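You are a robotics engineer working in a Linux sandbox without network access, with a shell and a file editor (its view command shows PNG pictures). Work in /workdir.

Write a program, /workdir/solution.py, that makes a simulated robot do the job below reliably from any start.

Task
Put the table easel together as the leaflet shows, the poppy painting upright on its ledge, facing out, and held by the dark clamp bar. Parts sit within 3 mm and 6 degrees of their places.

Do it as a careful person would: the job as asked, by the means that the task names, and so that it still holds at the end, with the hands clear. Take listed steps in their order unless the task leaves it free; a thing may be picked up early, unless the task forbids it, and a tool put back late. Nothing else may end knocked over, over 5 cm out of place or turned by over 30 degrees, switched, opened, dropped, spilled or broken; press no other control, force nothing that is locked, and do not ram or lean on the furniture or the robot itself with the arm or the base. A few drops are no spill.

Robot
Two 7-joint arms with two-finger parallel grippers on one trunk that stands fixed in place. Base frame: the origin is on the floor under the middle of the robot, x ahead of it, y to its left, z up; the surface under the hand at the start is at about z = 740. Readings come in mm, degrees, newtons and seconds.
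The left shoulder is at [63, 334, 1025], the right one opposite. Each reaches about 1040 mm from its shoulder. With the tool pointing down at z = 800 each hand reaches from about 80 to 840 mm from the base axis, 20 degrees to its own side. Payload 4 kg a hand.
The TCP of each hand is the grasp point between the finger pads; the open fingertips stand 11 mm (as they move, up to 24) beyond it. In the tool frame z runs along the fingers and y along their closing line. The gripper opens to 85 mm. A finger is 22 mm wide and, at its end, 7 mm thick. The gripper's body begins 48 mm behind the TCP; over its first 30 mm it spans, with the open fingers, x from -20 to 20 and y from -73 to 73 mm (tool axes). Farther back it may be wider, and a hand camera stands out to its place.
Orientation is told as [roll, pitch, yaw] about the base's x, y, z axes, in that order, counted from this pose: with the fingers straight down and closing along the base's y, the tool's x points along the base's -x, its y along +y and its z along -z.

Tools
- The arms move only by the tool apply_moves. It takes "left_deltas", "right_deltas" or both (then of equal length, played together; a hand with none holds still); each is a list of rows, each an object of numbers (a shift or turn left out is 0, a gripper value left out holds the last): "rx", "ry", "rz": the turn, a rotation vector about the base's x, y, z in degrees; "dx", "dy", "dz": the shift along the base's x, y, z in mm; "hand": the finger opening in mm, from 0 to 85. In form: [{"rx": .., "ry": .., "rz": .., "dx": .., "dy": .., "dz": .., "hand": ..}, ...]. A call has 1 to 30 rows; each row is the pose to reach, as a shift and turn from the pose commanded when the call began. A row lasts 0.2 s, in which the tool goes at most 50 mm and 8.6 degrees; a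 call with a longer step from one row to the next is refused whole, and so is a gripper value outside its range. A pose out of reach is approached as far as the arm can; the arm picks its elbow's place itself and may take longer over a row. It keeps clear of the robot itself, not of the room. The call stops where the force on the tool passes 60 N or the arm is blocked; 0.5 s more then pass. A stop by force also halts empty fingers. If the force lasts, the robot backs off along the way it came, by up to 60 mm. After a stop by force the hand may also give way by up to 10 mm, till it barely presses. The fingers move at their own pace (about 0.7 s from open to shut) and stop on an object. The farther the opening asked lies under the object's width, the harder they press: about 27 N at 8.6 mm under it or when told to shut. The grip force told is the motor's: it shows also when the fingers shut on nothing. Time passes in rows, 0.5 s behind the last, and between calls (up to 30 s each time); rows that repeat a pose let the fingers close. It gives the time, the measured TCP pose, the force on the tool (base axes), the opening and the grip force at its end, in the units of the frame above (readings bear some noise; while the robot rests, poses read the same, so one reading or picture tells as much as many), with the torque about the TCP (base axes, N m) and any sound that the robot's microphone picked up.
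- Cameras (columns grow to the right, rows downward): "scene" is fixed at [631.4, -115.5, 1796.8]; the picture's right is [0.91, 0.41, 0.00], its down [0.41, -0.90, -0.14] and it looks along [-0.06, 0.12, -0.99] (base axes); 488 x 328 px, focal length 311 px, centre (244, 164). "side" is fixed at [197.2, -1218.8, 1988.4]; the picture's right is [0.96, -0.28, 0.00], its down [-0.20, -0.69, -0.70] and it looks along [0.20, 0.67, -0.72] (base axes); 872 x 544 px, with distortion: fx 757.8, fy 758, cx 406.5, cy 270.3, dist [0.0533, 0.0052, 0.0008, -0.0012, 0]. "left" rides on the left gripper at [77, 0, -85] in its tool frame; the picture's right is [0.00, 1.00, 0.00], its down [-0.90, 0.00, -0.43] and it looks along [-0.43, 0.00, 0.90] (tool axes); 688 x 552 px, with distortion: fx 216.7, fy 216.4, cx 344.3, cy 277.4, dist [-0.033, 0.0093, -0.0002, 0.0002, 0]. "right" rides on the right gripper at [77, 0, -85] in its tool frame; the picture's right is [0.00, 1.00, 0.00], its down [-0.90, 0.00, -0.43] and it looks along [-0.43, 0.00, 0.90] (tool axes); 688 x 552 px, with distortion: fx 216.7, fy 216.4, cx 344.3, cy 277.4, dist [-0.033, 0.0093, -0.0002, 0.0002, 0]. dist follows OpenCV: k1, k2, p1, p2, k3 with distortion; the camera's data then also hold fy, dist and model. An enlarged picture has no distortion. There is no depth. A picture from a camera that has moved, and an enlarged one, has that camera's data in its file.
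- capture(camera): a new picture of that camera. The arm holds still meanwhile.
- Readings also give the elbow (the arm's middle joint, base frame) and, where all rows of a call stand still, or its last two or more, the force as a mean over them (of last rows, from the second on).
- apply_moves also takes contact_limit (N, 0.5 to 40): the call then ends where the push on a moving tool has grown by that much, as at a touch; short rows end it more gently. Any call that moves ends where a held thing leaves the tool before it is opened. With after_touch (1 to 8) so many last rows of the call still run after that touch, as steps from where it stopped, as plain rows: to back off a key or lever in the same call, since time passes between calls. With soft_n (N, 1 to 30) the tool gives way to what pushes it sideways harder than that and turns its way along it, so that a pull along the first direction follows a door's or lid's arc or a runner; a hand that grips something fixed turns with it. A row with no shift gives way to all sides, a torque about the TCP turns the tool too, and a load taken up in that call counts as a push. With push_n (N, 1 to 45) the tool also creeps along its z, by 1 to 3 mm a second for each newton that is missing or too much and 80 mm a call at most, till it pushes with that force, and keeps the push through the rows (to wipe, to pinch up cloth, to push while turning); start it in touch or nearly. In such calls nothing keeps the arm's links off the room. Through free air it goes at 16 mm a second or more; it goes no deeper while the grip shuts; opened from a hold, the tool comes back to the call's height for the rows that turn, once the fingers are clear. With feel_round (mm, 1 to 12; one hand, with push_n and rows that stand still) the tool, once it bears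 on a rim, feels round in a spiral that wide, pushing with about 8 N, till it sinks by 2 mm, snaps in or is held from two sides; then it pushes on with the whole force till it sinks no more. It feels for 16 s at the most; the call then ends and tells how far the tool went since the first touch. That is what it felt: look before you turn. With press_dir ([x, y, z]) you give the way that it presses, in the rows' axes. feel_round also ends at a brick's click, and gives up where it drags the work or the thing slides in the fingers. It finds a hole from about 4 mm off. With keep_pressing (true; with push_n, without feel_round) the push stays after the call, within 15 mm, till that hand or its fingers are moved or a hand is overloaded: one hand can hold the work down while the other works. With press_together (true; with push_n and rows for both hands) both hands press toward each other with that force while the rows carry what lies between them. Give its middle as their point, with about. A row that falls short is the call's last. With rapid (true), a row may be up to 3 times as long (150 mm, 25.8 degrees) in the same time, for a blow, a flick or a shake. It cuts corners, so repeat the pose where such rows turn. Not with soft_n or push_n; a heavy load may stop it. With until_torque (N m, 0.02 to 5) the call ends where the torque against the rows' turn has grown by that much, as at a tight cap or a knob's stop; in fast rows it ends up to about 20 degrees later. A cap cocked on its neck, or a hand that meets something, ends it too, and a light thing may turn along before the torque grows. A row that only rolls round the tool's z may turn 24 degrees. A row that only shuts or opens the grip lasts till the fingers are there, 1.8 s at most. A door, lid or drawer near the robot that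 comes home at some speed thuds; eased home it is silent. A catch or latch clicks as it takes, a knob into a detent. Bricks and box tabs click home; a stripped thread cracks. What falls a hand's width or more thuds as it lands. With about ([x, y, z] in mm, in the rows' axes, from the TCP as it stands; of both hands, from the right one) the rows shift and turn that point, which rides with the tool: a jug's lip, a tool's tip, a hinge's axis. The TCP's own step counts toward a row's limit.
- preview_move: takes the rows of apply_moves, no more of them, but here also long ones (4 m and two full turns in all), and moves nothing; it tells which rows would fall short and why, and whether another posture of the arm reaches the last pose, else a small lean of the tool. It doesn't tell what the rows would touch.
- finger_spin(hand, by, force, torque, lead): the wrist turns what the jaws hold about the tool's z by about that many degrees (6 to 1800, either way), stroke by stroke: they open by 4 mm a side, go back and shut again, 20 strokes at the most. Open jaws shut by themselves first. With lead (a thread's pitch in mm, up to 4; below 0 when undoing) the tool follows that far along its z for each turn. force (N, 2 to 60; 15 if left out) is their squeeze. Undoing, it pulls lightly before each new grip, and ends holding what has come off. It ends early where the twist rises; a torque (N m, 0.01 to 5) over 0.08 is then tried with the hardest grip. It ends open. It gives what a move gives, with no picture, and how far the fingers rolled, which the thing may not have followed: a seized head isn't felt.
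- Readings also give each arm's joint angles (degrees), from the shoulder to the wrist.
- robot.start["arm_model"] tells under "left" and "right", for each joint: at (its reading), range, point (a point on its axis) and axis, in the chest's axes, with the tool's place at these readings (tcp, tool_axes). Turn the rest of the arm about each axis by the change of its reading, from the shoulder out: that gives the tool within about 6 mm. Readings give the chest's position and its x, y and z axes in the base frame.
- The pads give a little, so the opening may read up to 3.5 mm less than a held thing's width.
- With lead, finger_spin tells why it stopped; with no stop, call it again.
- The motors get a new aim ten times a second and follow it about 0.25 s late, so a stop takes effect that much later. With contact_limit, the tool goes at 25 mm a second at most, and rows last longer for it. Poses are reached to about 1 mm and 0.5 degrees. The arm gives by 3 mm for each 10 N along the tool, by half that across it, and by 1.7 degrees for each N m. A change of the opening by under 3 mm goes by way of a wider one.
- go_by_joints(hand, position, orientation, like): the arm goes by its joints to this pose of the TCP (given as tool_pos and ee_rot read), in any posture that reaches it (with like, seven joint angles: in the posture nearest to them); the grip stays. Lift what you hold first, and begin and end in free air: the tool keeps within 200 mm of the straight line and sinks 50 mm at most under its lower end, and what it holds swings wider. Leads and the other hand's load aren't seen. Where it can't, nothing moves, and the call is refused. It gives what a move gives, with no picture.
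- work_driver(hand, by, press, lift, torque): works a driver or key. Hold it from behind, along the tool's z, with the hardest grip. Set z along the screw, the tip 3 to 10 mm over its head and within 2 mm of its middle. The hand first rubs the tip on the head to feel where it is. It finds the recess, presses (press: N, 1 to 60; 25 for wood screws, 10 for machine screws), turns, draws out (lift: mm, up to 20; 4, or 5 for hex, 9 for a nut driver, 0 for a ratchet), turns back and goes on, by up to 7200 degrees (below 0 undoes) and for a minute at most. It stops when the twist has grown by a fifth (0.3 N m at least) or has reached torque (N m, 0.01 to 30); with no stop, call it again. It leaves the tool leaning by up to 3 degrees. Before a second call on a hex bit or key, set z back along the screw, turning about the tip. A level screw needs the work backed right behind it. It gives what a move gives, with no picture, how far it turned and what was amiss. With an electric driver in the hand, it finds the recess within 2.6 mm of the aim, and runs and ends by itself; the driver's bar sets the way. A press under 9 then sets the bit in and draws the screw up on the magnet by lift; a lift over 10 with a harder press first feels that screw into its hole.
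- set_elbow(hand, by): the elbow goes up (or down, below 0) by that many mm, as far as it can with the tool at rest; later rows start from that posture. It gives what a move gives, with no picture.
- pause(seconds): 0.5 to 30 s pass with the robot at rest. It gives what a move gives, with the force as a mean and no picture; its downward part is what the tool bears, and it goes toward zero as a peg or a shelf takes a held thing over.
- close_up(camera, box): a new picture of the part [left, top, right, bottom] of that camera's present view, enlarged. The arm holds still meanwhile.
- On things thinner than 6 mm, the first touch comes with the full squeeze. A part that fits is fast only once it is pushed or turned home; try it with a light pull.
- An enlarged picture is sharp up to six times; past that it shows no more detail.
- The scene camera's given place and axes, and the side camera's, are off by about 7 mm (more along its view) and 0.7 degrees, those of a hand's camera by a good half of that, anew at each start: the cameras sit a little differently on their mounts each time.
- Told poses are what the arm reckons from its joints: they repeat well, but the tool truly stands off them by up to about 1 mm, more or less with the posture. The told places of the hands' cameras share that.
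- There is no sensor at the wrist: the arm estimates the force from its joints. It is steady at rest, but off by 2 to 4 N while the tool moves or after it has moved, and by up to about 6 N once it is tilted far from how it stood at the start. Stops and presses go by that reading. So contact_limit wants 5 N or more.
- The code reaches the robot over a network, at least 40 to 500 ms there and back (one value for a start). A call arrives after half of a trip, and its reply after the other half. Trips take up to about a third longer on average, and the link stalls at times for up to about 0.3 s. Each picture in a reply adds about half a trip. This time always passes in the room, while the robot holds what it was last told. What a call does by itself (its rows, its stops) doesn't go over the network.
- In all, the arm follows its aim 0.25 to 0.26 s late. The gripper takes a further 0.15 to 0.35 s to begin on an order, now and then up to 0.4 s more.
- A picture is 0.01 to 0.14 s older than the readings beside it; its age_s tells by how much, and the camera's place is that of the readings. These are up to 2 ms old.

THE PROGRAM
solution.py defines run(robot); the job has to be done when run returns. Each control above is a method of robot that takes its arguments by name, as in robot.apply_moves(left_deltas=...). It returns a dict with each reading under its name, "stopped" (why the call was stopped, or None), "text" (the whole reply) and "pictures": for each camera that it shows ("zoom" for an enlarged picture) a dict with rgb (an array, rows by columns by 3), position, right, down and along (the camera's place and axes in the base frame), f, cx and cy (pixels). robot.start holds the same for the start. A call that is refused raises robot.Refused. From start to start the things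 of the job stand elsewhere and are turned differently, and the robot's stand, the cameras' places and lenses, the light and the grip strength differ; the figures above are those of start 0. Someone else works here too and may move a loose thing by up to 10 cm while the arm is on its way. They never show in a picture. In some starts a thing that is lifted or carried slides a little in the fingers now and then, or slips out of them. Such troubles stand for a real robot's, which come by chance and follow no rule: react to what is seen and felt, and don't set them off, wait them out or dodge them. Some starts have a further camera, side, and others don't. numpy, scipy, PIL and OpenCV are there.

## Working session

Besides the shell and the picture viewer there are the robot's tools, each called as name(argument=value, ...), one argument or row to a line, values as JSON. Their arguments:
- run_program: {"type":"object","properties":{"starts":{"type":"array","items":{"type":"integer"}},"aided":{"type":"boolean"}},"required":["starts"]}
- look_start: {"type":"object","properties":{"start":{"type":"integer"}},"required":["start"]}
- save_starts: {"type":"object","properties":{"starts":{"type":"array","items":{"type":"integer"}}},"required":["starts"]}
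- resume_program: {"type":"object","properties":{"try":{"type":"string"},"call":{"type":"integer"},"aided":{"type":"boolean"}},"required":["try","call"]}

Start 0 reads:
clock: 0.0
left_tool_pos: [512.7, 361.7, 1089.5]
left_ee_rot: [0.1, -0.2, 0.1]
left_contact_force: [0.0, 0.0, 0.0]
left_wrist_torque: [0.0, 0.0, 0.0]
left_opening: 85.0
left_gripper_force: 0.1
left_joint angles: [36.0, 28.7, 68.3, 76.4, -26.5, 91.7, -151.5]
left_elbow: [232.9, 215.9, 1391.0]
right_tool_pos: [525.0, -139.4, 1011.9]
right_ee_rot: [0.1, 0.0, 0.1]
right_contact_force: [0.0, 0.0, 0.0]
right_wrist_torque: [0.0, 0.0, 0.0]
right_opening: 85.0
right_gripper_force: 0.0
right_joint angles: [-0.4, 33.4, -40.0, 74.9, 21.0, 79.0, 141.3]
right_elbow: [288.2, -338.9, 1378.9]
chest position: [0.2, 0.1, 1024.7]
chest axes: [[1.0, 0.0004, 0.0], [-0.0004, 1.0, 0.0], [0.0, 0.0, 1.0]]
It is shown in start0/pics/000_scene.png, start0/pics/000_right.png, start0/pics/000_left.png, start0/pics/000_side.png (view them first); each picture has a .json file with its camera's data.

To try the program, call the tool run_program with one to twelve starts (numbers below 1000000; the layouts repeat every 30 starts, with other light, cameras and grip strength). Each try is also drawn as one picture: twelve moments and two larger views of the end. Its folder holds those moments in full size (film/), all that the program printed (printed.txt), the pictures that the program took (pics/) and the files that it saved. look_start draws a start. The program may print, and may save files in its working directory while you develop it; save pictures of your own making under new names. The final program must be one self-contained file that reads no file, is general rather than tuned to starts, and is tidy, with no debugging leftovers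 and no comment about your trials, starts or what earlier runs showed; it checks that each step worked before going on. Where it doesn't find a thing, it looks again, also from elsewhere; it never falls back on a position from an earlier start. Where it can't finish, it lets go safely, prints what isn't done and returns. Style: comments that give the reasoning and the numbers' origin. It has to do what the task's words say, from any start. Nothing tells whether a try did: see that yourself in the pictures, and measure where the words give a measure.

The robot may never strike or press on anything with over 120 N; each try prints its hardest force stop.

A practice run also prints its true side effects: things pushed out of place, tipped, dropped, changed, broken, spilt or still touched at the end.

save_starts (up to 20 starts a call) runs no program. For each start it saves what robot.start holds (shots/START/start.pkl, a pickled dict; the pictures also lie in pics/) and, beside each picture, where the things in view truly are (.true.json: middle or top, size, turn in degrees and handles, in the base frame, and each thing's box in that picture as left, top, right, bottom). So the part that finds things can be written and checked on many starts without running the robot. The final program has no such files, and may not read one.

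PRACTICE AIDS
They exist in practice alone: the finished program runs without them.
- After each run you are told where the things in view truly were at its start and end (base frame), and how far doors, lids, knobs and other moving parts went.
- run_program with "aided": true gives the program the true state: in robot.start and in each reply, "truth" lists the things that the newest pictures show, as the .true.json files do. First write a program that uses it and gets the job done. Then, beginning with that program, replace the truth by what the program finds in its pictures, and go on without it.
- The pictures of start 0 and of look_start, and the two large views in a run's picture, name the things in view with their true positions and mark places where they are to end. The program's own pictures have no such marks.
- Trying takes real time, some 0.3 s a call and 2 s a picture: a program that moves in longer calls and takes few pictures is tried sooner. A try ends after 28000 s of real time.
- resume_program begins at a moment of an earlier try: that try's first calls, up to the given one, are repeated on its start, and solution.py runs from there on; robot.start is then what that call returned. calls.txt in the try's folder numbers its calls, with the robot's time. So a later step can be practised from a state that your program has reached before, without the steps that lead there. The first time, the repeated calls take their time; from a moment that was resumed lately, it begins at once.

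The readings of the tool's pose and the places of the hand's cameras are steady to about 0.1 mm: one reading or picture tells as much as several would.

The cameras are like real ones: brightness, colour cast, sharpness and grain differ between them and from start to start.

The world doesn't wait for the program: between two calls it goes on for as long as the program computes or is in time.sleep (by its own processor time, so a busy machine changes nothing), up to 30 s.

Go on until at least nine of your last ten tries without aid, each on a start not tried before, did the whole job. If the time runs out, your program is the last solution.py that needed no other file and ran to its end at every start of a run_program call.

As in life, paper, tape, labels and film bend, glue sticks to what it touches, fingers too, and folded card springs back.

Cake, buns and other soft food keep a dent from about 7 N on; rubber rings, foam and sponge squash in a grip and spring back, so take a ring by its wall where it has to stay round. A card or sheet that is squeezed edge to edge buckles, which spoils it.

```bash
cd /workdir; ls -laR . | head -60; cat start0/pics/*.json; nproc; free -g; python3 -c "import cv2,scipy,numpy;print(cv2.__version__,scipy.__version__,numpy.__version__)"
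```

```text
.:
total 16
drwxr-xr-x  4 agent agent 4096 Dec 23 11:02 .
drwxr-xr-x 22 root  root  4096 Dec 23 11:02 ..
drwxr-xr-x  2 agent agent 4096 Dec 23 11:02 pics
drwxr-xr-x  3 agent agent 4096 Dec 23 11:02 start0

./pics:
total 8
drwxr-xr-x 2 agent agent 4096 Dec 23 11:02 .
drwxr-xr-x 4 agent agent 4096 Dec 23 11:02 ..

./start0:
total 12
drwxr-xr-x 3 agent agent 4096 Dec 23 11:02 .
drwxr-xr-x 4 agent agent 4096 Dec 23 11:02 ..
drwxr-xr-x 2 agent agent 4096 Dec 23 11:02 pics

./start0/pics:
total 2000
drwxr-xr-x 2 agent agent   4096 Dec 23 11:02 .
drwxr-xr-x 3 agent agent   4096 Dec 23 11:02 ..
-rw-r--r-- 1 agent agent    270 Jan  1  1970 000_left.json
-rw-r--r-- 1 agent agent 581511 Jan  1  1970 000_left.png
-rw-r--r-- 1 agent agent    271 Jan  1  1970 000_right.json
-rw-r--r-- 1 agent agent 510817 Jan  1  1970 000_right.png
-rw-r--r-- 1 agent agent    193 Jan  1  1970 000_scene.json
-rw-r--r-- 1 agent agent 246534 Jan  1  1970 000_scene.png
-rw-r--r-- 1 agent agent    276 Jan  1  1970 000_side.json
-rw-r--r-- 1 agent agent 678151 Jan  1  1970 000_side.png
{"position": [436.4, 362.0, 1173.7], "right": [-0.003, 1.0, 0.0017], "down": [0.9008, 0.0019, 0.4343], "along": [0.4343, 0.0029, -0.9008], "f": 216.7, "cx": 344.3, "cy": 277.4, "fy": 216.4, "dist": [-0.033, 0.0093, -0.0002, 0.0002, 0], "model": "radial", "age_s": 0.038}{"position": [447.0, -139.3, 1096.8], "right": [-0.0018, 1.0, 0.0026], "down": [0.9023, 0.0005, 0.4311], "along": [0.4311, 0.003, -0.9023], "f": 216.7, "cx": 344.3, "cy": 277.4, "fy": 216.4, "dist": [-0.033, 0.0093, -0.0002, 0.0002, 0], "model": "radial", "age_s": 0.031}{"position": [631.4, -115.5, 1796.8], "right": [0.9126, 0.4089, 0.0], "down": [0.405, -0.904, -0.1369], "along": [-0.056, 0.1249, -0.9906], "f": 311.0, "cx": 244.0, "cy": 164.0, "age_s":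 0.071}{"position": [197.2, -1218.8, 1988.4], "right": [0.9586, -0.2847, 0.0], "down": [-0.2047, -0.6892, -0.6951], "along": [0.1979, 0.6663, -0.7189], "f": 757.8, "cx": 406.5, "cy": 270.3, "fy": 758.0, "dist": [0.0533, 0.0052, 0.0008, -0.0012, 0], "model": "radial", "age_s": 0.106}2
               total        used        free      shared  buff/cache   available
Mem:               3           0           3           0           0           3
Swap:              0           0           0
4.12.0 1.16.1 2.3.5
```

View /workdir/start0/pics/000_scene.png

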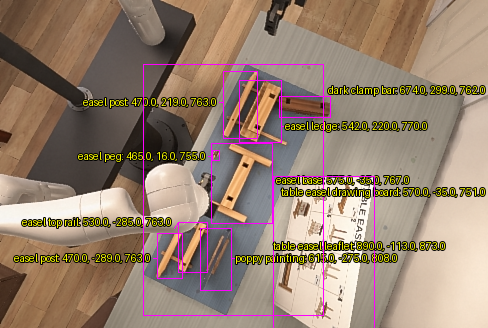

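View /workdir/start0/pics/000_right.png

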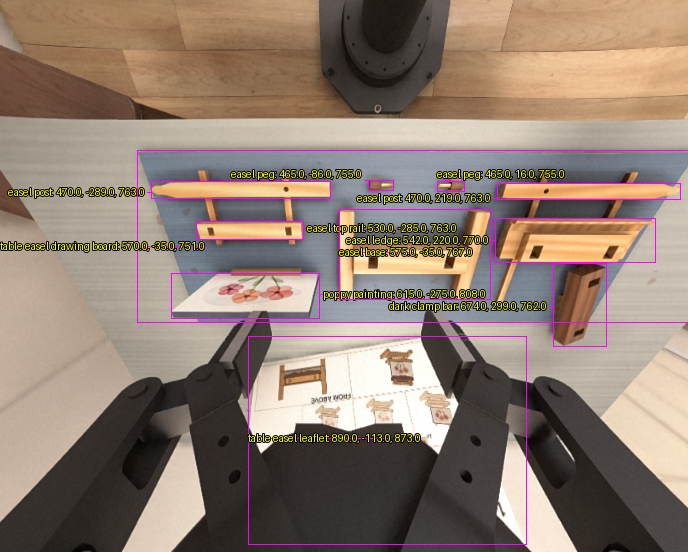

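View /workdir/start0/pics/000_left.png

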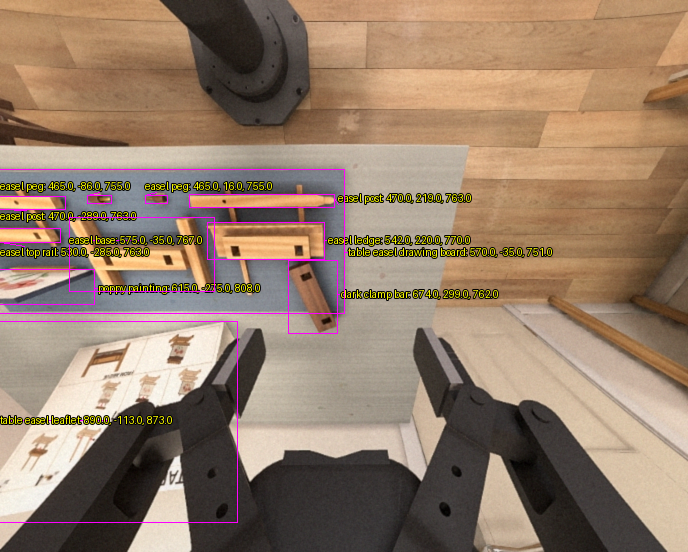

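View /workdir/start0/pics/000_side.png

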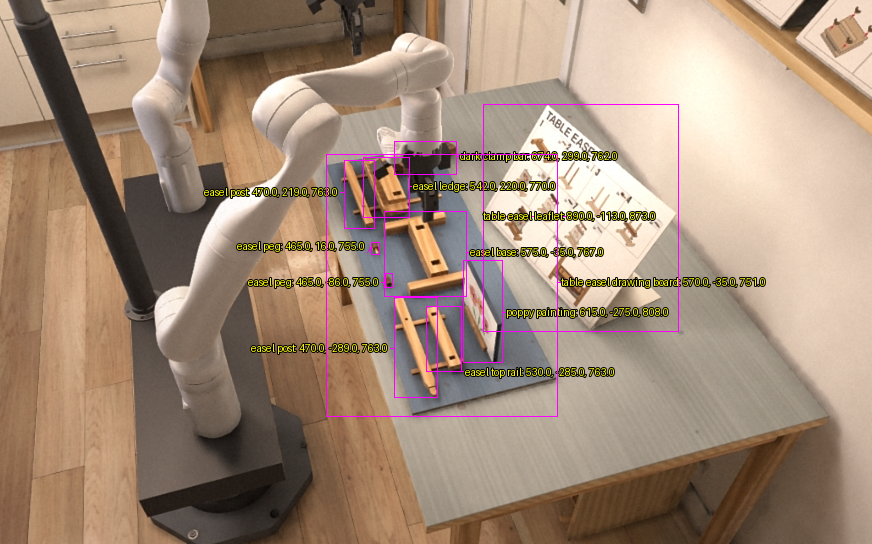

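save_starts(
  starts=[0,1,2,3,4,5,6,7,8,9,10,11,12,13,14,15,16,17,18,19],
)

```text
shots/0: start.pkl, pics/000_scene.true.json, pics/000_right.true.json, pics/000_left.true.json, pics/000_side.true.json
shots/1: start.pkl, pics/000_scene.true.json, pics/000_right.true.json, pics/000_left.true.json, pics/000_side.true.json
shots/2: start.pkl, pics/000_scene.true.json, pics/000_right.true.json, pics/000_left.true.json, pics/000_side.true.json
shots/3: start.pkl, pics/000_scene.true.json, pics/000_right.true.json, pics/000_left.true.json, pics/000_side.true.json
shots/4: start.pkl, pics/000_scene.true.json, pics/000_right.true.json, pics/000_left.true.json, pics/000_side.true.json
shots/5: start.pkl, pics/000_scene.true.json, pics/000_right.true.json, pics/000_left.true.json, pics/000_side.true.json
shots/6: start.pkl, pics/000_scene.true.json, pics/000_right.true.json, pics/000_left.true.json, pics/000_side.true.json
shots/7: start.pkl, pics/000_scene.true.json, pics/000_right.true.json, pics/000_left.true.json, pics/000_side.true.json
shots/8: start.pkl, pics/000_scene.true.json, pics/000_right.true.json, pics/000_left.true.json, pics/000_side.true.json
shots/9: start.pkl, pics/000_scene.true.json, pics/000_right.true.json, pics/000_left.true.json, pics/000_side.true.json
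shots/10: start.pkl, pics/000_scene.true.json, pics/000_right.true.json, pics/000_left.true.json, pics/000_side.true.json
shots/11: start.pkl, pics/000_scene.true.json, pics/000_right.true.json, pics/000_left.true.json, pics/000_side.true.json
shots/12: start.pkl, pics/000_scene.true.json, pics/000_right.true.json, pics/000_left.true.json, pics/000_side.true.json
shots/13: start.pkl, pics/000_scene.true.json, pics/000_right.true.json, pics/000_left.true.json, pics/000_side.true.json
shots/14: start.pkl, pics/000_scene.true.json, pics/000_right.true.json, pics/000_left.true.json, pics/000_side.true.json
shots/15: start.pkl, pics/000_scene.true.json, pics/000_right.true.json, pics/000_left.true.json, pics/000_side.true.json
shots/16: start.pkl, pics/000_scene.true.json, pics/000_right.true.json, pics/000_left.true.json, pics/000_side.true.json
shots/17: start.pkl, pics/000_scene.true.json, pics/000_right.true.json, pics/000_left.true.json, pics/000_side.true.json
shots/18: start.pkl, pics/000_scene.true.json, pics/000_right.true.json, pics/000_left.true.json, pics/000_side.true.json
shots/19: start.pkl, pics/000_scene.true.json, pics/000_right.true.json, pics/000_left.true.json, pics/000_side.true.json
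```

```bash
cd /workdir; ls -R shots | head -40; cat shots/0/pics/*scene.true.json; python3 -c "
import pickle
d=pickle.load(open('shots/0/start.pkl','rb'))
for k,v in d.items():
    if k=='pictures':
        for c,p in v.items(): print(c,{a:(b if a!='rgb' else b.shape) for a,b in p.items()})
    else: print(k,v)
"
```

```text
shots:
0
1
10
11
12
13
14
15
16
17
18
19
2
3
4
5
6
7
8
9

shots/0:
pics
start.pkl

shots/0/pics:
000_left.json
000_left.png
000_left.true.json
000_right.json
000_right.png
000_right.true.json
000_scene.json
000_scene.png
000_scene.true.json
000_side.json
000_side.png
000_side.true.json

{"time_s": 0.0, "things": [{"name": "easel post", "centre": [470.0, 219.0, 763.0], "size": [14.0, 20.0, 258.0], "yaw": 89.0, "tilt": 90, "foot_top_z": [756.0, 770.0], "box": [223, 71, 257, 138]}, {"name": "easel peg", "centre": [465.0, 16.0, 755.0], "size": [14.0, 14.0, 36.0], "yaw": -164.0, "tilt": 90, "foot_top_z": [748.0, 762.0], "box": [212, 150, 219, 160]}, {"name": "easel post", "centre": [470.0, -289.0, 763.0], "size": [14.0, 20.0, 258.0], "yaw": 91.0, "tilt": 90, "foot_top_z": [756.0, 770.0], "box": [157, 233, 182, 278]}, {"name": "easel peg", "centre": [465.0, -86.0, 755.0], "size": [14.0, 14.0, 36.0], "yaw": -164.0, "tilt": 90, "foot_top_z": [748.0, 762.0]}, {"name": "easel ledge", "centre": [542.0, 220.0, 770.0], "size": [210.0, 63.0, 28.0], "yaw": -90.0, "tilt": 0, "foot_top_z": [756.0, 784.0], "box": [239, 80, 281, 142]}, {"name": "poppy painting", "centre": [615.0, -275.0, 808.0], "size": [180.0, 10.0, 120.0], "yaw": -90.0, "tilt": 0, "foot_top_z": [748.0, 868.0], "box": [200, 228, 231, 290]}, {"name": "dark clamp bar", "centre": [674.0, 299.0, 762.0], "size": [170.0, 44.0, 29.0], "yaw": 18.0, "tilt": 10, "foot_top_z": [740.0, 785.0], "box": [279, 96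, 330, 117]}, {"name": "easel top rail", "centre": [530.0, -285.0, 763.0], "size": [160.0, 24.0, 14.0], "yaw": -90.0, "tilt": 0, "foot_top_z": [756.0, 770.0], "box": [178, 222, 207, 272]}, {"name": "easel base", "centre": [575.0, -35.0, 767.0], "size": [224.0, 150.0, 38.0], "yaw": -90.0, "tilt": 0, "foot_top_z": [748.0, 786.0], "box": [211, 143, 272, 223]}, {"name": "table easel drawing board", "centre": [570.0, -35.0, 751.0], "size": [800.0, 300.0, 22.0], "yaw": -90.0, "tilt": 0, "foot_top_z": [740.0, 762.0], "box": [143, 64, 323, 315]}, {"name": "table easel leaflet", "centre": [890.0, -113.0, 873.0], "size": [420.0, 193.0, 265.0], "yaw": -78.0, "tilt": 0, "foot_top_z": [740.0, 1005.0], "box": [273, 176, 374, 328]}]}stopped None
text clock: 0.0
left_tool_pos: [512.7, 361.7, 1089.5]
left_ee_rot: [0.1, -0.2, 0.1]
left_contact_force: [0.0, 0.0, 0.0]
left_wrist_torque: [0.0, 0.0, 0.0]
left_opening: 85.0
left_gripper_force: 0.1
left_joint angles: [36.0, 28.7, 68.3, 76.4, -26.5, 91.7, -151.5]
left_elbow: [232.9, 215.9, 1391.0]
right_tool_pos: [525.0, -139.4, 1011.9]
right_ee_rot: [0.1, 0.0, 0.1]
right_contact_force: [0.0, 0.0, 0.0]
right_wrist_torque: [0.0, 0.0, 0.0]
right_opening: 85.0
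right_gripper_force: 0.0
right_joint angles: [-0.4, 33.4, -40.0, 74.9, 21.0, 79.0, 141.3]
right_elbow: [288.2, -338.9, 1378.9]
chest position: [0.2, 0.1, 1024.7]
chest axes: [[1.0, 0.0004, 0.0], [-0.0004, 1.0, 0.0], [0.0, 0.0, 1.0]]
clock 0.0
left_tool_pos [512.7, 361.7, 1089.5]
left_ee_rot [0.1, -0.2, 0.1]
left_contact_force [0.0, 0.0, 0.0]
left_wrist_torque [0.0, 0.0, 0.0]
left_opening 85.0
left_gripper_force 0.1
left_joint angles [36.0, 28.7, 68.3, 76.4, -26.5, 91.7, -151.5]
left_elbow [232.9, 215.9, 1391.0]
right_tool_pos [525.0, -139.4, 1011.9]
right_ee_rot [0.1, 0.0, 0.1]
right_contact_force [0.0, 0.0, 0.0]
right_wrist_torque [0.0, 0.0, 0.0]
right_opening 85.0
right_gripper_force 0.0
right_joint angles [-0.4, 33.4, -40.0, 74.9, 21.0, 79.0, 141.3]
right_elbow [288.2, -338.9, 1378.9]
chest position [0.2, 0.1, 1024.7]
chest axes [[1.0, 0.0004, 0.0], [-0.0004, 1.0, 0.0], [0.0, 0.0, 1.0]]
scene {'position': array([ 631.4, -115.5, 1796.8]), 'right': array([0.9126, 0.4089, 0.    ]), 'down': array([ 0.405 , -0.904 , -0.1369]), 'along': array([-0.056 ,  0.1249, -0.9906]), 'f': 311.0, 'cx': 244.0, 'cy': 164.0, 'age_s': 0.071, 'rgb': (328, 488, 3)}
right {'position': array([ 447. , -139.3, 1096.8]), 'right': array([-0.0018,  1.    ,  0.0026]), 'down': array([9.023e-01, 5.000e-04, 4.311e-01]), 'along': array([ 0.4311,  0.003 , -0.9023]), 'f': 216.7, 'cx': 344.3, 'cy': 277.4, 'fy': 216.4, 'dist': array([-0.033 ,  0.0093, -0.0002,  0.0002,  0.    ]), 'model': 'radial', 'age_s': 0.031, 'rgb': (552, 688, 3)}
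left {'position': array([ 436.4,  362. , 1173.7]), 'right': array([-0.003 ,  1.    ,  0.0017]), 'down': array([0.9008, 0.0019, 0.4343]), 'along': array([ 0.4343,  0.0029, -0.9008]), 'f': 216.7, 'cx': 344.3, 'cy': 277.4, 'fy': 216.4, 'dist': array([-0.033 ,  0.0093, -0.0002,  0.0002,  0.    ]), 'model': 'radial', 'age_s': 0.038, 'rgb': (552, 688, 3)}
side {'position': array([  197.2, -1218.8,  1988.4]), 'right': array([ 0.9586, -0.2847,  0.    ]), 'down': array([-0.2047, -0.6892, -0.6951]), 'along': array([ 0.1979,  0.6663, -0.7189]), 'f': 757.8, 'cx': 406.5, 'cy': 270.3, 'fy': 758.0, 'dist': array([ 0.0533,  0.0052,  0.0008, -0.0012,  0.    ]), 'model': 'radial', 'age_s': 0.106, 'rgb': (544, 872, 3)}
arm_model {'left': {'at': [36.02, 28.66, 68.3, 76.43, -26.5, 91.69, -151.49], 'range': [[-175.0, 175.0], [-126.0, 126.0], [-175.0, 175.0], [2.0, 145.0], [-175.0, 175.0], [-117.0, 117.0], [-175.0, 175.0]], 'point': [[60.0, 330.0, -128.4], [63.2, 334.3, 0.0], [148.5, 280.2, 184.6], [232.9, 215.9, 366.4], [418.6, 310.7, 370.5], [511.6, 361.3, 374.1], [512.3, 361.4, 206.6]], 'axis': [[0.0, 0.0, -1.0], [0.5881, 0.8088, 0.0], [0.3879, -0.2821, 0.8775], [-0.442, 0.7785, 0.4456], [0.8773, 0.4788, 0.0336], [-0.4791, 0.8778, -0.0004], [0.0038, 0.0016, -1.0]], 'slides': [False, False, False, False, False, False, False], 'tcp': [512.9, 361.6, 64.6], 'tool_axes': [[-1.0, -0.0021, -0.0038], [-0.0021, 1.0, 0.0016], [0.0038, 0.0016, -1.0]]}, 'right': {'at': [-0.44, 33.35, -39.99, 74.89, 20.99, 79.02, 141.34], 'range': [[-175.0, 175.0], [-126.0, 126.0], [-175.0, 175.0], [2.0, 145.0], [-175.0, 175.0], [-117.0, 117.0], [-175.0, 175.0]], 'point': [[60.0, -330.0, -128.4], [60.0, -335.4, 0.0], [175.6, -342.6, 175.7], [287.8, -338.6, 353.7], [444.1, -205.6, 316.6], [525.1, -140.4, 296.6], [525.0,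 -139.9, 129.1]], 'axis': [[0.0, 0.0, 1.0], [0.0077, 1.0, 0.0], [-0.5498, 0.0042, -0.8353], [-0.5309, 0.7703, 0.3533], [-0.7659, -0.6146, 0.1889], [-0.6256, 0.7802, 0.0017], [-0.0001, -0.0023, 1.0]], 'slides': [False, False, False, False, False, False, False], 'tcp': [525.1, -139.5, -12.9], 'tool_axes': [[-1.0, -0.0012, -0.0001], [-0.0012, 1.0, 0.0023], [0.0001, 0.0023, -1.0]]}}
```

save_starts(
  starts=[20,21,22,23,24,25,26,27,28,29],
)

```text
shots/20: start.pkl, pics/000_scene.true.json, pics/000_right.true.json, pics/000_left.true.json, pics/000_side.true.json
shots/21: start.pkl, pics/000_scene.true.json, pics/000_right.true.json, pics/000_left.true.json, pics/000_side.true.json
shots/22: start.pkl, pics/000_scene.true.json, pics/000_right.true.json, pics/000_left.true.json, pics/000_side.true.json
shots/23: start.pkl, pics/000_scene.true.json, pics/000_right.true.json, pics/000_left.true.json, pics/000_side.true.json
shots/24: start.pkl, pics/000_scene.true.json, pics/000_right.true.json, pics/000_left.true.json, pics/000_side.true.json
shots/25: start.pkl, pics/000_scene.true.json, pics/000_right.true.json, pics/000_left.true.json, pics/000_side.true.json
shots/26: start.pkl, pics/000_scene.true.json, pics/000_right.true.json, pics/000_left.true.json, pics/000_side.true.json
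shots/27: start.pkl, pics/000_scene.true.json, pics/000_right.true.json, pics/000_left.true.json, pics/000_side.true.json
shots/28: start.pkl, pics/000_scene.true.json, pics/000_right.true.json, pics/000_left.true.json, pics/000_side.true.json
shots/29: start.pkl, pics/000_scene.true.json, pics/000_right.true.json, pics/000_left.true.json, pics/000_side.true.json
```

```bash
cd /workdir; cat > /tmp/t.py <<'E'
import json,glob,pickle
for s in range(30):
    th={}
    for f in sorted(glob.glob(f'shots/{s}/pics/*.true.json')):
        for t in json.load(open(f))['things']:
            th[(t['name'],tuple(t['centre']))]=t
    d=pickle.load(open(f'shots/{s}/start.pkl','rb'))
    print('--',s,list(d['pictures']),d['left_tool_pos'],d['right_tool_pos'],d['chest position'],d['chest axes'][0])
    for k in sorted(th):
        t=th[k]
        print('   ',t['name'].replace('easel ','')[:12].ljust(12),[int(v) for v in t['centre']],[int(v) for v in t['size']],int(t['yaw']),t['tilt'], {a:b for a,b in t.items() if a not in('name','centre','size','yaw','tilt','box','foot_top_z')} or '')
E
python3 /tmp/t.py
```

```text
-- 0 ['scene', 'right', 'left', 'side'] [512.7, 361.7, 1089.5] [525.0, -139.4, 1011.9] [0.2, 0.1, 1024.7] [1.0, 0.0004, 0.0]
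    dark clamp b [674, 299, 762] [170, 44, 29] 18 10 
    base         [575, -35, 767] [224, 150, 38] -90 0 
    ledge        [542, 220, 770] [210, 63, 28] -90 0 
    peg          [465, -86, 755] [14, 14, 36] -164 90 
    peg          [465, 16, 755] [14, 14, 36] -164 90 
    post         [470, -289, 763] [14, 20, 258] 91 90 
    post         [470, 219, 763] [14, 20, 258] 89 90 
    top rail     [530, -285, 763] [160, 24, 14] -90 0 
    poppy painti [615, -275, 808] [180, 10, 120] -90 0 
    table drawin [570, -35, 751] [800, 300, 22] -90 0 
    table leafle [890, -113, 873] [420, 193, 265] -78 0 
-- 1 ['scene', 'right', 'left', 'side'] [500.8, 316.7, 1046.5] [529.6, -121.8, 1002.9] [0.1, 0.2, 1024.8] [1.0, 0.0, 0.0]
    dark clamp b [623, 284, 763] [170, 44, 29] -81 13 
    base         [525, 15, 767] [224, 150, 38] -90 0 
    ledge        [492, 270, 770] [210, 63, 28] -90 0 
    peg          [415, -36, 755] [14, 14, 36] -164 90 
    peg          [415, 66, 755] [14, 14, 36] -164 90 
    post         [420, -239, 763] [14, 20, 258] 96 90 
    post         [420, 269, 763] [14, 20, 258] 83 90 
    top rail     [665, -75, 755] [160, 24, 14] 87 0 
    poppy painti [565, -225, 808] [180, 10, 120] -90 0 
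    table drawin [520, 15, 751] [800, 300, 22] -90 0 
    table leafle [831, -70, 873] [420, 193, 265] -79 0 
-- 2 ['scene', 'right', 'left', 'side'] [437.8, 322.3, 1074.3] [537.4, -80.6, 999.1] [-0.1, -0.0, 1024.8] [1.0, 0.0, 0.0]
    dark clamp b [536, 323, 763] [170, 44, 29] 136 5 
    base         [425, 15, 767] [224, 150, 38] -90 0 
    ledge        [392, 270, 770] [210, 63, 28] -90 0 
    peg          [315, -36, 755] [14, 14, 36] -164 90 
    peg          [315, 66, 755] [14, 14, 36] -164 90 
    post         [320, -239, 763] [14, 20, 258] 92 90 
    post         [320, 269, 763] [14, 20, 258] 87 90 
    top rail     [380, -235, 763] [160, 24, 14] -90 0 
    poppy painti [465, -225, 808] [180, 10, 120] -90 0 
    table drawin [420, 15, 751] [800, 300, 22] -90 0 
    table leafle [738, 87, 873] [420, 193, 265] -88 0 
-- 3 ['scene', 'right', 'left', 'side'] [420.3, 186.2, 1097.1] [428.8, -167.9, 1102.8] [-0.1, -0.0, 1024.6] [1.0, 0.0, 0.0]
    dark clamp b [532, 170, 763] [170, 44, 29] -90 0 
    base         [475, -85, 767] [224, 150, 38] -90 0 
    ledge        [442, 170, 770] [210, 63, 28] -90 0 
    peg          [365, -136, 755] [14, 14, 36] -164 90 
    peg          [365, -34, 755] [14, 14, 36] -164 90 
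    post         [370, -339, 763] [14, 20, 258] 89 90 
    post         [370, 169, 763] [14, 20, 258] 91 90 
    top rail     [464, -299, 755] [160, 24, 14] 76 0 
    poppy painti [515, -325, 808] [180, 10, 120] -90 0 
    table drawin [470, -85, 751] [800, 300, 22] -90 0 
    table leafle [749, -151, 873] [420, 193, 265] -92 0 
-- 4 ['scene', 'right', 'left', 'side'] [487.0, 241.6, 1005.0] [528.5, -126.1, 1017.3] [-0.2, -0.2, 1024.8] [1.0, 0.0004, 0.0]
    dark clamp b [711, 278, 760] [170, 44, 29] -24 12 
    base         [575, -35, 767] [224, 150, 38] -90 0 
    ledge        [542, 220, 770] [210, 63, 28] -90 0 
    peg          [465, -86, 755] [14, 14, 36] -164 90 
    peg          [465, 16, 755] [14, 14, 36] -164 90 
    post         [470, -289, 763] [14, 20, 258] 92 90 
    post         [470, 219, 763] [14, 20, 258] 88 90 
    top rail     [416, -258, 754] [160, 24, 14] 97 19 
    poppy painti [615, -275, 808] [180, 10, 120] -90 0 
    table drawin [570, -35, 751] [800, 300, 22] -90 0 
    table leafle [874, -14, 873] [420, 193, 265] -86 0 
-- 5 ['scene', 'right', 'left', 'side'] [414.9, 199.4, 1099.6] [451.4, -87.0, 1065.4] [0.2, 0.1, 1024.7] [1.0, 0.0, 0.0]
    dark clamp b [614, 216, 763] [170, 44, 29] -66 0 
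    base         [525, -35, 767] [224, 150, 38] -90 0 
    ledge        [492, 220, 770] [210, 63, 28] -90 0 
    peg          [415, -86, 755] [14, 14, 36] -164 90 
    peg          [415, 16, 755] [14, 14, 36] -164 90 
    post         [420, -289, 763] [14, 20, 258] 89 90 
    post         [420, 219, 763] [14, 20, 258] 91 90 
    top rail     [363, -316, 752] [160, 24, 14] 91 28 
    poppy painti [565, -275, 808] [180, 10, 120] -90 0 
    table drawin [520, -35, 751] [800, 300, 22] -90 0 
    table leafle [810, -93, 873] [420, 193, 265] -85 0 
-- 6 ['scene', 'right', 'left', 'side'] [481.6, 250.9, 1013.2] [447.6, -105.1, 1075.2] [-0.0, 0.2, 1024.8] [1.0, 0.0, 0.0]
    dark clamp b [507, 227, 763] [170, 44, 29] 108 2 
    base         [425, -85, 767] [224, 150, 38] -90 0 
    ledge        [392, 170, 770] [210, 63, 28] -90 0 
    peg          [315, -136, 755] [14, 14, 36] -164 90 
    peg          [315, -34, 755] [14, 14, 36] -164 90 
    post         [320, -339, 763] [14, 20, 258] 94 90 
    post         [320, 169, 763] [14, 20, 258] 85 90 
    top rail     [529, -374, 755] [160, 24, 14] -65 0 
    poppy painti [465, -325, 808] [180, 10, 120] -90 0 
    table drawin [420, -85, 751] [800, 300, 22] -90 0 
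    table leafle [706, -47, 873] [420, 193, 265] -84 0 
-- 7 ['scene', 'right', 'left', 'side'] [460.8, 594.7, 1046.9] [374.9, 33.8, 1057.6] [0.0, 0.0, 1024.8] [1.0, 0.0, 0.0]
    dark clamp b [630, 394, 760] [170, 44, 29] 65 9 
    base         [525, 115, 767] [224, 150, 38] -90 0 
    ledge        [492, 370, 770] [210, 63, 28] -90 0 
    peg          [415, 64, 755] [14, 14, 36] -164 90 
    peg          [415, 166, 755] [14, 14, 36] -164 90 
    post         [420, -139, 763] [14, 20, 258] 92 90 
    post         [420, 369, 763] [14, 20, 258] 87 90 
    top rail     [507, -139, 760] [160, 24, 14] -105 3 
    poppy painti [565, -125, 808] [180, 10, 120] -90 0 
    table drawin [520, 115, 751] [800, 300, 22] -90 0 
-- 8 ['scene', 'right', 'left', 'side'] [428.4, 335.0, 1071.4] [374.6, -37.0, 1034.2] [0.0, -0.2, 1024.8] [1.0, 0.0, 0.0]
    dark clamp b [664, 395, 763] [170, 44, 29] 80 2 
    base         [575, 65, 767] [224, 150, 38] -90 0 
    ledge        [526, 371, 769] [210, 63, 28] -90 4 
    peg          [465, 14, 755] [14, 14, 36] -164 90 
    peg          [465, 116, 755] [14, 14, 36] -164 90 
    post         [470, -189, 763] [14, 20, 258] 88 90 
    post         [470, 319, 763] [14, 20, 258] 92 90 
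    top rail     [517, -267, 761] [160, 24, 14] -97 5 
    poppy painti [615, -175, 808] [180, 10, 120] -90 0 
    table drawin [570, 65, 751] [800, 300, 22] -90 0 
-- 9 ['scene', 'right', 'left', 'side'] [439.7, 432.2, 1081.5] [376.1, -7.8, 1094.0] [0.1, 0.0, 1024.7] [1.0, 0.0, 0.0]
    dark clamp b [657, 386, 759] [170, 44, 29] 167 10 
    base         [525, 115, 767] [224, 150, 38] -90 0 
    ledge        [492, 370, 770] [210, 63, 28] -90 0 
    peg          [415, 64, 755] [14, 14, 36] -164 90 
    peg          [415, 166, 755] [14, 14, 36] -164 90 
    post         [420, -139, 763] [14, 20, 258] 95 90 
    post         [420, 369, 763] [14, 20, 258] 84 90 
    top rail     [348, -92, 747] [160, 24, 14] 92 0 
    poppy painti [565, -125, 808] [180, 10, 120] -90 0 
    table drawin [520, 115, 751] [800, 300, 22] -90 0 
-- 10 ['scene', 'right', 'left', 'side'] [457.5, 293.9, 1078.7] [453.5, -75.9, 1017.9] [0.0, 0.1, 1024.9] [1.0, 0.0004, 0.0]
    dark clamp b [625, 239, 759] [170, 44, 29] -174 11 
    base         [475, -35, 767] [224, 150, 38] -90 0 
    ledge        [445, 319, 767] [210, 63, 28] 87 6 
    peg          [365, -86, 755] [14, 14, 36] -164 90 
    peg          [365, 16, 755] [14, 14, 36] -164 90 
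    post         [370, -289, 763] [14, 20, 258] 94 90 
    post         [370, 219, 763] [14, 20, 258] 85 90 
    top rail     [430, -285, 763] [160, 24, 14] -90 0 
    poppy painti [515, -275, 808] [180, 10, 120] -90 0 
    table drawin [470, -35, 751] [800, 300, 22] -90 0 
    table leafle [755, -58, 873] [420, 193, 265] -91 0 
-- 11 ['scene', 'right', 'left', 'side'] [465.2, 281.0, 1080.2] [435.0, -148.0, 1081.7] [-0.0, 0.0, 1025.0] [1.0, 0.0004, 0.0]
    dark clamp b [556, 232, 759] [170, 44, 29] 6 10 
    base         [425, -35, 767] [224, 150, 38] -90 0 
    ledge        [392, 220, 770] [210, 63, 28] -90 0 
    peg          [315, -86, 755] [14, 14, 36] -164 90 
    peg          [315, 16, 755] [14, 14, 36] -164 90 
    post         [320, -289, 763] [14, 20, 258] 94 90 
    post         [320, 219, 763] [14, 20, 258] 86 90 
    top rail     [376, -348, 763] [160, 24, 14] 98 0 
    poppy painti [465, -275, 808] [180, 10, 120] -90 0 
    table drawin [420, -35, 751] [800, 300, 22] -90 0 
    table leafle [693, -97, 873] [420, 193, 265] -87 0 
-- 12 ['scene', 'right', 'left', 'side'] [476.6, 406.5, 1069.9] [376.1, -16.7, 1037.5] [0.1, -0.2, 1025.0] [1.0, 0.0004, 0.0]
    dark clamp b [685, 355, 763] [170, 44, 29] 95 1 
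    base         [575, 65, 767] [224, 150, 38] -90 0 
    ledge        [542, 320, 770] [210, 63, 28] -90 0 
    peg          [465, 14, 755] [14, 14, 36] -164 90 
    peg          [465, 116, 755] [14, 14, 36] -164 90 
    post         [470, -189, 763] [14, 20, 258] 92 90 
    post         [470, 319, 763] [14, 20, 258] 87 90 
    top rail     [537, -273, 761] [160, 24, 14] 86 5 
    poppy painti [615, -175, 808] [180, 10, 120] -90 0 
    table drawin [570, 65, 751] [800, 300, 22] -90 0 
-- 13 ['scene', 'right', 'left', 'side'] [412.4, 205.3, 1098.4] [510.9, -183.8, 995.2] [0.0, -0.3, 1024.6] [1.0, 0.0, 0.0]
    dark clamp b [677, 240, 759] [170, 44, 29] -2 11 
    base         [525, -35, 767] [224, 150, 38] -90 0 
    ledge        [492, 220, 770] [210, 63, 28] -90 0 
    peg          [415, -86, 755] [14, 14, 36] -164 90 
    peg          [415, 16, 755] [14, 14, 36] -164 90 
    post         [420, -289, 763] [14, 20, 258] 94 90 
    post         [420, 219, 763] [14, 20, 258] 86 90 
    top rail     [480, -285, 763] [160, 24, 14] -90 0 
    poppy painti [565, -275, 808] [180, 10, 120] -90 0 
    table drawin [520, -35, 751] [800, 300, 22] -90 0 
    table leafle [832, -106, 873] [420, 193, 265] -84 0 
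-- 14 ['scene', 'right', 'left', 'side'] [464.6, 282.1, 1030.8] [453.3, -72.8, 1050.7] [-0.1, -0.2, 1025.0] [1.0, 0.0004, 0.0]
    dark clamp b [613, 274, 763] [170, 44, 29] 81 1 
    base         [525, -35, 767] [224, 150, 38] -90 0 
    ledge        [519, 248, 770] [210, 63, 28] 89 0 
    peg          [415, -86, 755] [14, 14, 36] -164 90 
    peg          [415, 16, 755] [14, 14, 36] -164 90 
    post         [420, -289, 763] [14, 20, 258] 94 90 
    post         [420, 219, 763] [14, 20, 258] 86 90 
    top rail     [488, -348, 763] [160, 24, 14] -102 0 
    poppy painti [565, -275, 808] [180, 10, 120] -90 0 
    table drawin [520, -35, 751] [800, 300, 22] -90 0 
    table leafle [835, -69, 873] [420, 193, 265] -84 0 
-- 15 ['scene', 'right', 'left', 'side'] [491.7, 372.9, 1026.4] [446.5, -110.5, 1071.8] [0.0, 0.1, 1024.7] [1.0, 0.0004, 0.0]
    dark clamp b [472, 239, 763] [170, 44, 29] 89 0 
    base         [425, -35, 767] [224, 150, 38] -90 0 
    ledge        [378, 262, 770] [210, 63, 28] -93 0 
    peg          [315, -86, 755] [14, 14, 36] -164 90 
    peg          [315, 16, 755] [14, 14, 36] -164 90 
    post         [320, -289, 763] [14, 20, 258] 86 90 
    post         [320, 219, 763] [14, 20, 258] 95 90 
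    top rail     [380, -285, 763] [160, 24, 14] -90 0 
    poppy painti [465, -275, 808] [180, 10, 120] -90 0 
    table drawin [420, -35, 751] [800, 300, 22] -90 0 
    table leafle [688, -150, 873] [420, 193, 265] -89 0 
-- 16 ['scene', 'right', 'left', 'side'] [437.0, 454.3, 1105.6] [375.7, 17.2, 1065.6] [-0.1, -0.1, 1024.8] [1.0, 0.0, 0.0]
    dark clamp b [560, 355, 760] [170, 44, 29] 166 9 
    base         [425, 65, 767] [224, 150, 38] -90 0 
    ledge        [392, 320, 770] [210, 63, 28] -90 0 
    peg          [315, 14, 755] [14, 14, 36] -164 90 
    peg          [315, 116, 755] [14, 14, 36] -164 90 
    post         [320, -189, 763] [14, 20, 258] 98 90 
    post         [320, 319, 763] [14, 20, 258] 81 90 
    top rail     [512, -183, 755] [160, 24, 14] -98 0 
    poppy painti [465, -175, 808] [180, 10, 120] -90 0 
    table drawin [420, 65, 751] [800, 300, 22] -90 0 
    table leafle [743, 73, 873] [420, 193, 265] -89 0 
-- 17 ['scene', 'right', 'left', 'side'] [469.5, 274.2, 1029.5] [525.0, -140.9, 1016.9] [0.1, -0.1, 1024.7] [1.0, 0.0004, 0.0]
    dark clamp b [698, 306, 759] [170, 44, 29] -158 10 
    base         [575, 15, 767] [224, 150, 38] -90 0 
    ledge        [542, 270, 770] [210, 63, 28] -90 0 
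    peg          [465, -36, 755] [14, 14, 36] -164 90 
    peg          [465, 66, 755] [14, 14, 36] -164 90 
    post         [470, -239, 763] [14, 20, 258] 93 90 
    post         [470, 269, 763] [14, 20, 258] 86 90 
    top rail     [533, -282, 762] [160, 24, 14] 105 5 
    poppy painti [615, -225, 808] [180, 10, 120] -90 0 
    table drawin [570, 15, 751] [800, 300, 22] -90 0 
    table leafle [865, -60, 873] [420, 193, 265] -82 0 
-- 18 ['scene', 'right', 'left', 'side'] [495.5, 550.5, 996.5] [375.7, -9.4, 1034.9] [0.0, 0.1, 1024.8] [1.0, 0.0004, 0.0]
    dark clamp b [563, 371, 763] [170, 44, 29] 67 1 
    base         [475, 65, 767] [224, 150, 38] -90 0 
    ledge        [442, 320, 770] [210, 63, 28] -90 0 
    peg          [365, 14, 755] [14, 14, 36] -164 90 
    peg          [365, 116, 755] [14, 14, 36] -164 90 
    post         [370, -189, 763] [14, 20, 258] 92 90 
    post         [370, 319, 763] [14, 20, 258] 88 90 
    top rail     [478, -157, 755] [160, 24, 14] 93 0 
    poppy painti [515, -175, 808] [180, 10, 120] -90 0 
    table drawin [470, 65, 751] [800, 300, 22] -90 0 
-- 19 ['scene', 'right', 'left', 'side'] [487.2, 240.3, 1069.2] [510.4, -186.7, 1021.4] [-0.1, -0.0, 1024.9] [1.0, 0.0, 0.0]
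    dark clamp b [696, 172, 759] [170, 44, 29] 94 10 
    base         [575, -35, 767] [224, 150, 38] -90 0 
    ledge        [542, 220, 770] [210, 63, 28] -90 0 
    peg          [465, -86, 755] [14, 14, 36] -164 90 
    peg          [465, 16, 755] [14, 14, 36] -164 90 
    post         [470, -289, 763] [14, 20, 258] 93 90 
    post         [470, 219, 763] [14, 20, 258] 86 90 
    top rail     [550, -267, 763] [160, 24, 14] -91 0 
    poppy painti [615, -275, 808] [180, 10, 120] -90 0 
    table drawin [570, -35, 751] [800, 300, 22] -90 0 
-- 20 ['scene', 'right', 'left', 'side'] [444.6, 313.5, 1085.3] [453.4, -75.0, 1037.1] [-0.0, -0.1, 1024.8] [1.0, 0.0004, 0.0]
    dark clamp b [691, 347, 759] [170, 44, 29] 104 10 
    base         [575, 15, 767] [224, 150, 38] -90 0 
    ledge        [542, 270, 770] [210, 63, 28] -90 0 
    peg          [465, -36, 755] [14, 14, 36] -164 90 
    peg          [465, 66, 755] [14, 14, 36] -164 90 
    post         [470, -239, 763] [14, 20, 258] 97 90 
    post         [470, 269, 763] [14, 20, 258] 82 90 
    top rail     [678, -211, 755] [160, 24, 14] -68 0 
    poppy painti [615, -225, 808] [180, 10, 120] -90 0 
    table drawin [570, 15, 751] [800, 300, 22] -90 0 
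-- 21 ['scene', 'right', 'left', 'side'] [467.2, 418.1, 1067.9] [376.0, -19.6, 999.4] [-0.2, -0.1, 1024.9] [1.0, 0.0004, 0.0]
    dark clamp b [597, 314, 759] [170, 44, 29] 42 10 
    base         [475, 15, 767] [224, 150, 38] -90 0 
    ledge        [442, 270, 770] [210, 63, 28] -90 0 
    peg          [365, -36, 755] [14, 14, 36] -164 90 
    peg          [365, 66, 755] [14, 14, 36] -164 90 
    post         [370, -239, 763] [14, 20, 258] 94 90 
    post         [370, 269, 763] [14, 20, 258] 86 90 
    top rail     [447, -205, 761] [160, 24, 14] -80 4 
    poppy painti [515, -225, 808] [180, 10, 120] -90 0 
    table drawin [470, 15, 751] [800, 300, 22] -90 0 
    table leafle [789, -3, 873] [420, 193, 265] -81 0 
-- 22 ['scene', 'right', 'left', 'side'] [476.2, 408.6, 1003.8] [447.7, -105.8, 1070.0] [0.0, -0.1, 1024.7] [1.0, 0.0, 0.0]
    dark clamp b [601, 234, 759] [170, 44, 29] 101 10 
    base         [475, 15, 767] [224, 150, 38] -90 0 
    ledge        [489, 353, 769] [210, 63, 28] -100 6 
    peg          [365, -36, 755] [14, 14, 36] -164 90 
    peg          [365, 66, 755] [14, 14, 36] -164 90 
    post         [370, -239, 763] [14, 20, 258] 99 90 
    post         [370, 269, 763] [14, 20, 258] 80 90 
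    top rail     [430, -235, 763] [160, 24, 14] -90 0 
    poppy painti [515, -225, 808] [180, 10, 120] -90 0 
    table drawin [470, 15, 751] [800, 300, 22] -90 0 
    table leafle [770, -49, 873] [420, 193, 265] -89 0 
-- 23 ['scene', 'right', 'left', 'side'] [446.7, 439.5, 1053.4] [375.1, -10.2, 1029.2] [-0.0, 0.0, 1024.7] [1.0, 0.0004, 0.0]
    dark clamp b [638, 450, 763] [170, 44, 29] 133 1 
    base         [525, 115, 767] [224, 150, 38] -90 0 
    ledge        [492, 370, 770] [210, 63, 28] -90 0 
    peg          [415, 64, 755] [14, 14, 36] -164 90 
    peg          [415, 166, 755] [14, 14, 36] -164 90 
    post         [420, -139, 763] [14, 20, 258] 94 90 
    post         [420, 369, 763] [14, 20, 258] 86 90 
    top rail     [352, -151, 747] [160, 24, 14] 87 0 
    poppy painti [565, -125, 808] [180, 10, 120] -90 0 
    table drawin [520, 115, 751] [800, 300, 22] -90 0 
-- 24 ['scene', 'right', 'left', 'side'] [502.1, 207.4, 1005.5] [427.3, -170.4, 1059.0] [0.0, 0.1, 1024.7] [1.0, 0.0, 0.0]
    dark clamp b [688, 193, 759] [170, 44, 29] 176 10 
    base         [575, -85, 767] [224, 150, 38] -90 0 
    ledge        [542, 170, 770] [210, 63, 28] -90 0 
    peg          [465, -136, 755] [14, 14, 36] -164 90 
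    peg          [465, -34, 755] [14, 14, 36] -164 90 
    post         [470, -339, 763] [14, 20, 258] 96 90 
    post         [470, 169, 763] [14, 20, 258] 83 90 
    top rail     [653, -300, 755] [160, 24, 14] 95 0 
    poppy painti [615, -325, 808] [180, 10, 120] -90 0 
    table drawin [570, -85, 751] [800, 300, 22] -90 0 
-- 25 ['scene', 'right', 'left', 'side'] [458.8, 427.4, 1021.6] [457.8, -44.8, 997.3] [-0.1, 0.0, 1024.7] [1.0, 0.0, 0.0]
    dark clamp b [525, 305, 761] [170, 44, 29] 121 8 
    base         [425, 65, 767] [224, 150, 38] -90 0 
    ledge        [392, 320, 770] [210, 63, 28] -90 0 
    peg          [315, 14, 755] [14, 14, 36] -164 90 
    peg          [315, 116, 755] [14, 14, 36] -164 90 
    post         [320, -189, 763] [14, 20, 258] 92 90 
    post         [320, 319, 763] [14, 20, 258] 87 90 
    top rail     [414, -223, 759] [160, 24, 14] -87 24 
    poppy painti [465, -175, 808] [180, 10, 120] -90 0 
    table drawin [420, 65, 751] [800, 300, 22] -90 0 
    table leafle [735, 108, 873] [420, 193, 265] -84 0 
-- 26 ['scene', 'right', 'left', 'side'] [446.1, 310.2, 1080.7] [374.8, -35.1, 1058.4] [0.1, -0.1, 1024.9] [1.0, 0.0004, 0.0]
    dark clamp b [638, 293, 763] [170, 44, 29] 92 1 
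    base         [575, 65, 767] [224, 150, 38] -90 0 
    ledge        [550, 354, 770] [210, 63, 28] 91 0 
    peg          [465, 14, 755] [14, 14, 36] -164 90 
    peg          [465, 116, 755] [14, 14, 36] -164 90 
    post         [470, -189, 763] [14, 20, 258] 94 90 
    post         [470, 319, 763] [14, 20, 258] 85 90 
    top rail     [696, -224, 755] [160, 24, 14] 48 0 
    poppy painti [615, -175, 808] [180, 10, 120] -90 0 
    table drawin [570, 65, 751] [800, 300, 22] -90 0 
-- 27 ['scene', 'right', 'left', 'side'] [473.6, 266.4, 1052.6] [447.1, -107.5, 1060.0] [0.0, 0.1, 1024.7] [1.0, 0.0, 0.0]
    dark clamp b [685, 255, 759] [170, 44, 29] -168 10 
    base         [575, -35, 767] [224, 150, 38] -90 0 
    ledge        [542, 220, 770] [210, 63, 28] -90 0 
    peg          [465, -86, 755] [14, 14, 36] -164 90 
    peg          [465, 16, 755] [14, 14, 36] -164 90 
    post         [470, -289, 763] [14, 20, 258] 92 90 
    post         [470, 219, 763] [14, 20, 258] 87 90 
    top rail     [532, -382, 760] [160, 24, 14] -90 5 
    poppy painti [615, -275, 808] [180, 10, 120] -90 0 
    table drawin [570, -35, 751] [800, 300, 22] -90 0 
-- 28 ['scene', 'right', 'left', 'side'] [550.7, 421.9, 1011.2] [449.6, -96.6, 1037.4] [-0.1, -0.0, 1024.8] [1.0, 0.0004, 0.0]
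    dark clamp b [532, 270, 763] [170, 44, 29] -90 0 
    base         [475, 15, 767] [224, 150, 38] -90 0 
    ledge        [442, 270, 770] [210, 63, 28] -90 0 
    peg          [365, -36, 755] [14, 14, 36] -164 90 
    peg          [365, 66, 755] [14, 14, 36] -164 90 
    post         [370, -239, 763] [14, 20, 258] 87 90 
    post         [370, 269, 763] [14, 20, 258] 94 90 
    top rail     [308, -21, 752] [160, 24, 14] 83 14 
    poppy painti [515, -225, 808] [180, 10, 120] -90 0 
    table drawin [470, 15, 751] [800, 300, 22] -90 0 
    table leafle [744, 66, 873] [420, 193, 265] -90 0 
-- 29 ['scene', 'right', 'left', 'side'] [448.4, 421.2, 1076.5] [375.1, -21.4, 1036.3] [0.0, -0.0, 1024.9] [1.0, 0.0004, 0.0]
    dark clamp b [591, 233, 759] [170, 44, 29] 95 10 
    base         [475, 15, 767] [224, 150, 38] -90 0 
    ledge        [455, 338, 770] [210, 63, 28] 88 0 
    peg          [365, -36, 755] [14, 14, 36] -164 90 
    peg          [365, 66, 755] [14, 14, 36] -164 90 
    post         [370, -239, 763] [14, 20, 258] 94 90 
    post         [370, 269, 763] [14, 20, 258] 85 90 
    top rail     [430, -235, 763] [160, 24, 14] -90 0 
    poppy painti [515, -225, 808] [180, 10, 120] -90 0 
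    table drawin [470, 15, 751] [800, 300, 22] -90 0 
```

```bash
cd /workdir; cat > solution.py <<'E'
import numpy as np
from PIL import Image
from scipy.spatial.transform import Rotation as Rot
def run(robot):
    r=robot.close_up(camera='side',box=[480,100,680,335])
    print(r['text']); print({k:(v if k!='rgb' else v.shape) for k,v in r['pictures']['zoom'].items()})
    r=robot.close_up(camera='scene',box=[270,170,380,328])
    r=robot.go_by_joints(hand='right',position=[720,-140,1050],orientation=[0,-10,12])
    print(r['text'])
    r=robot.capture(camera='right')
    print(r['text'])
    r=robot.go_by_joints(hand='right',position=[780,-140,1080],orientation=[0,-70,12])
    print(r['text'])
    r=robot.capture(camera='right')
    r=robot.close_up(camera='right',box=[144,50,544,350])
    print(r['text']); print({k:(v if k!='rgb' else v.shape) for k,v in r['pictures']['zoom'].items()})
    r=robot.apply_moves(right_deltas=[{'dz':10}])
    print(r['text'], r.keys(), r['pictures'].keys())
E
```

```text
(no output)
```

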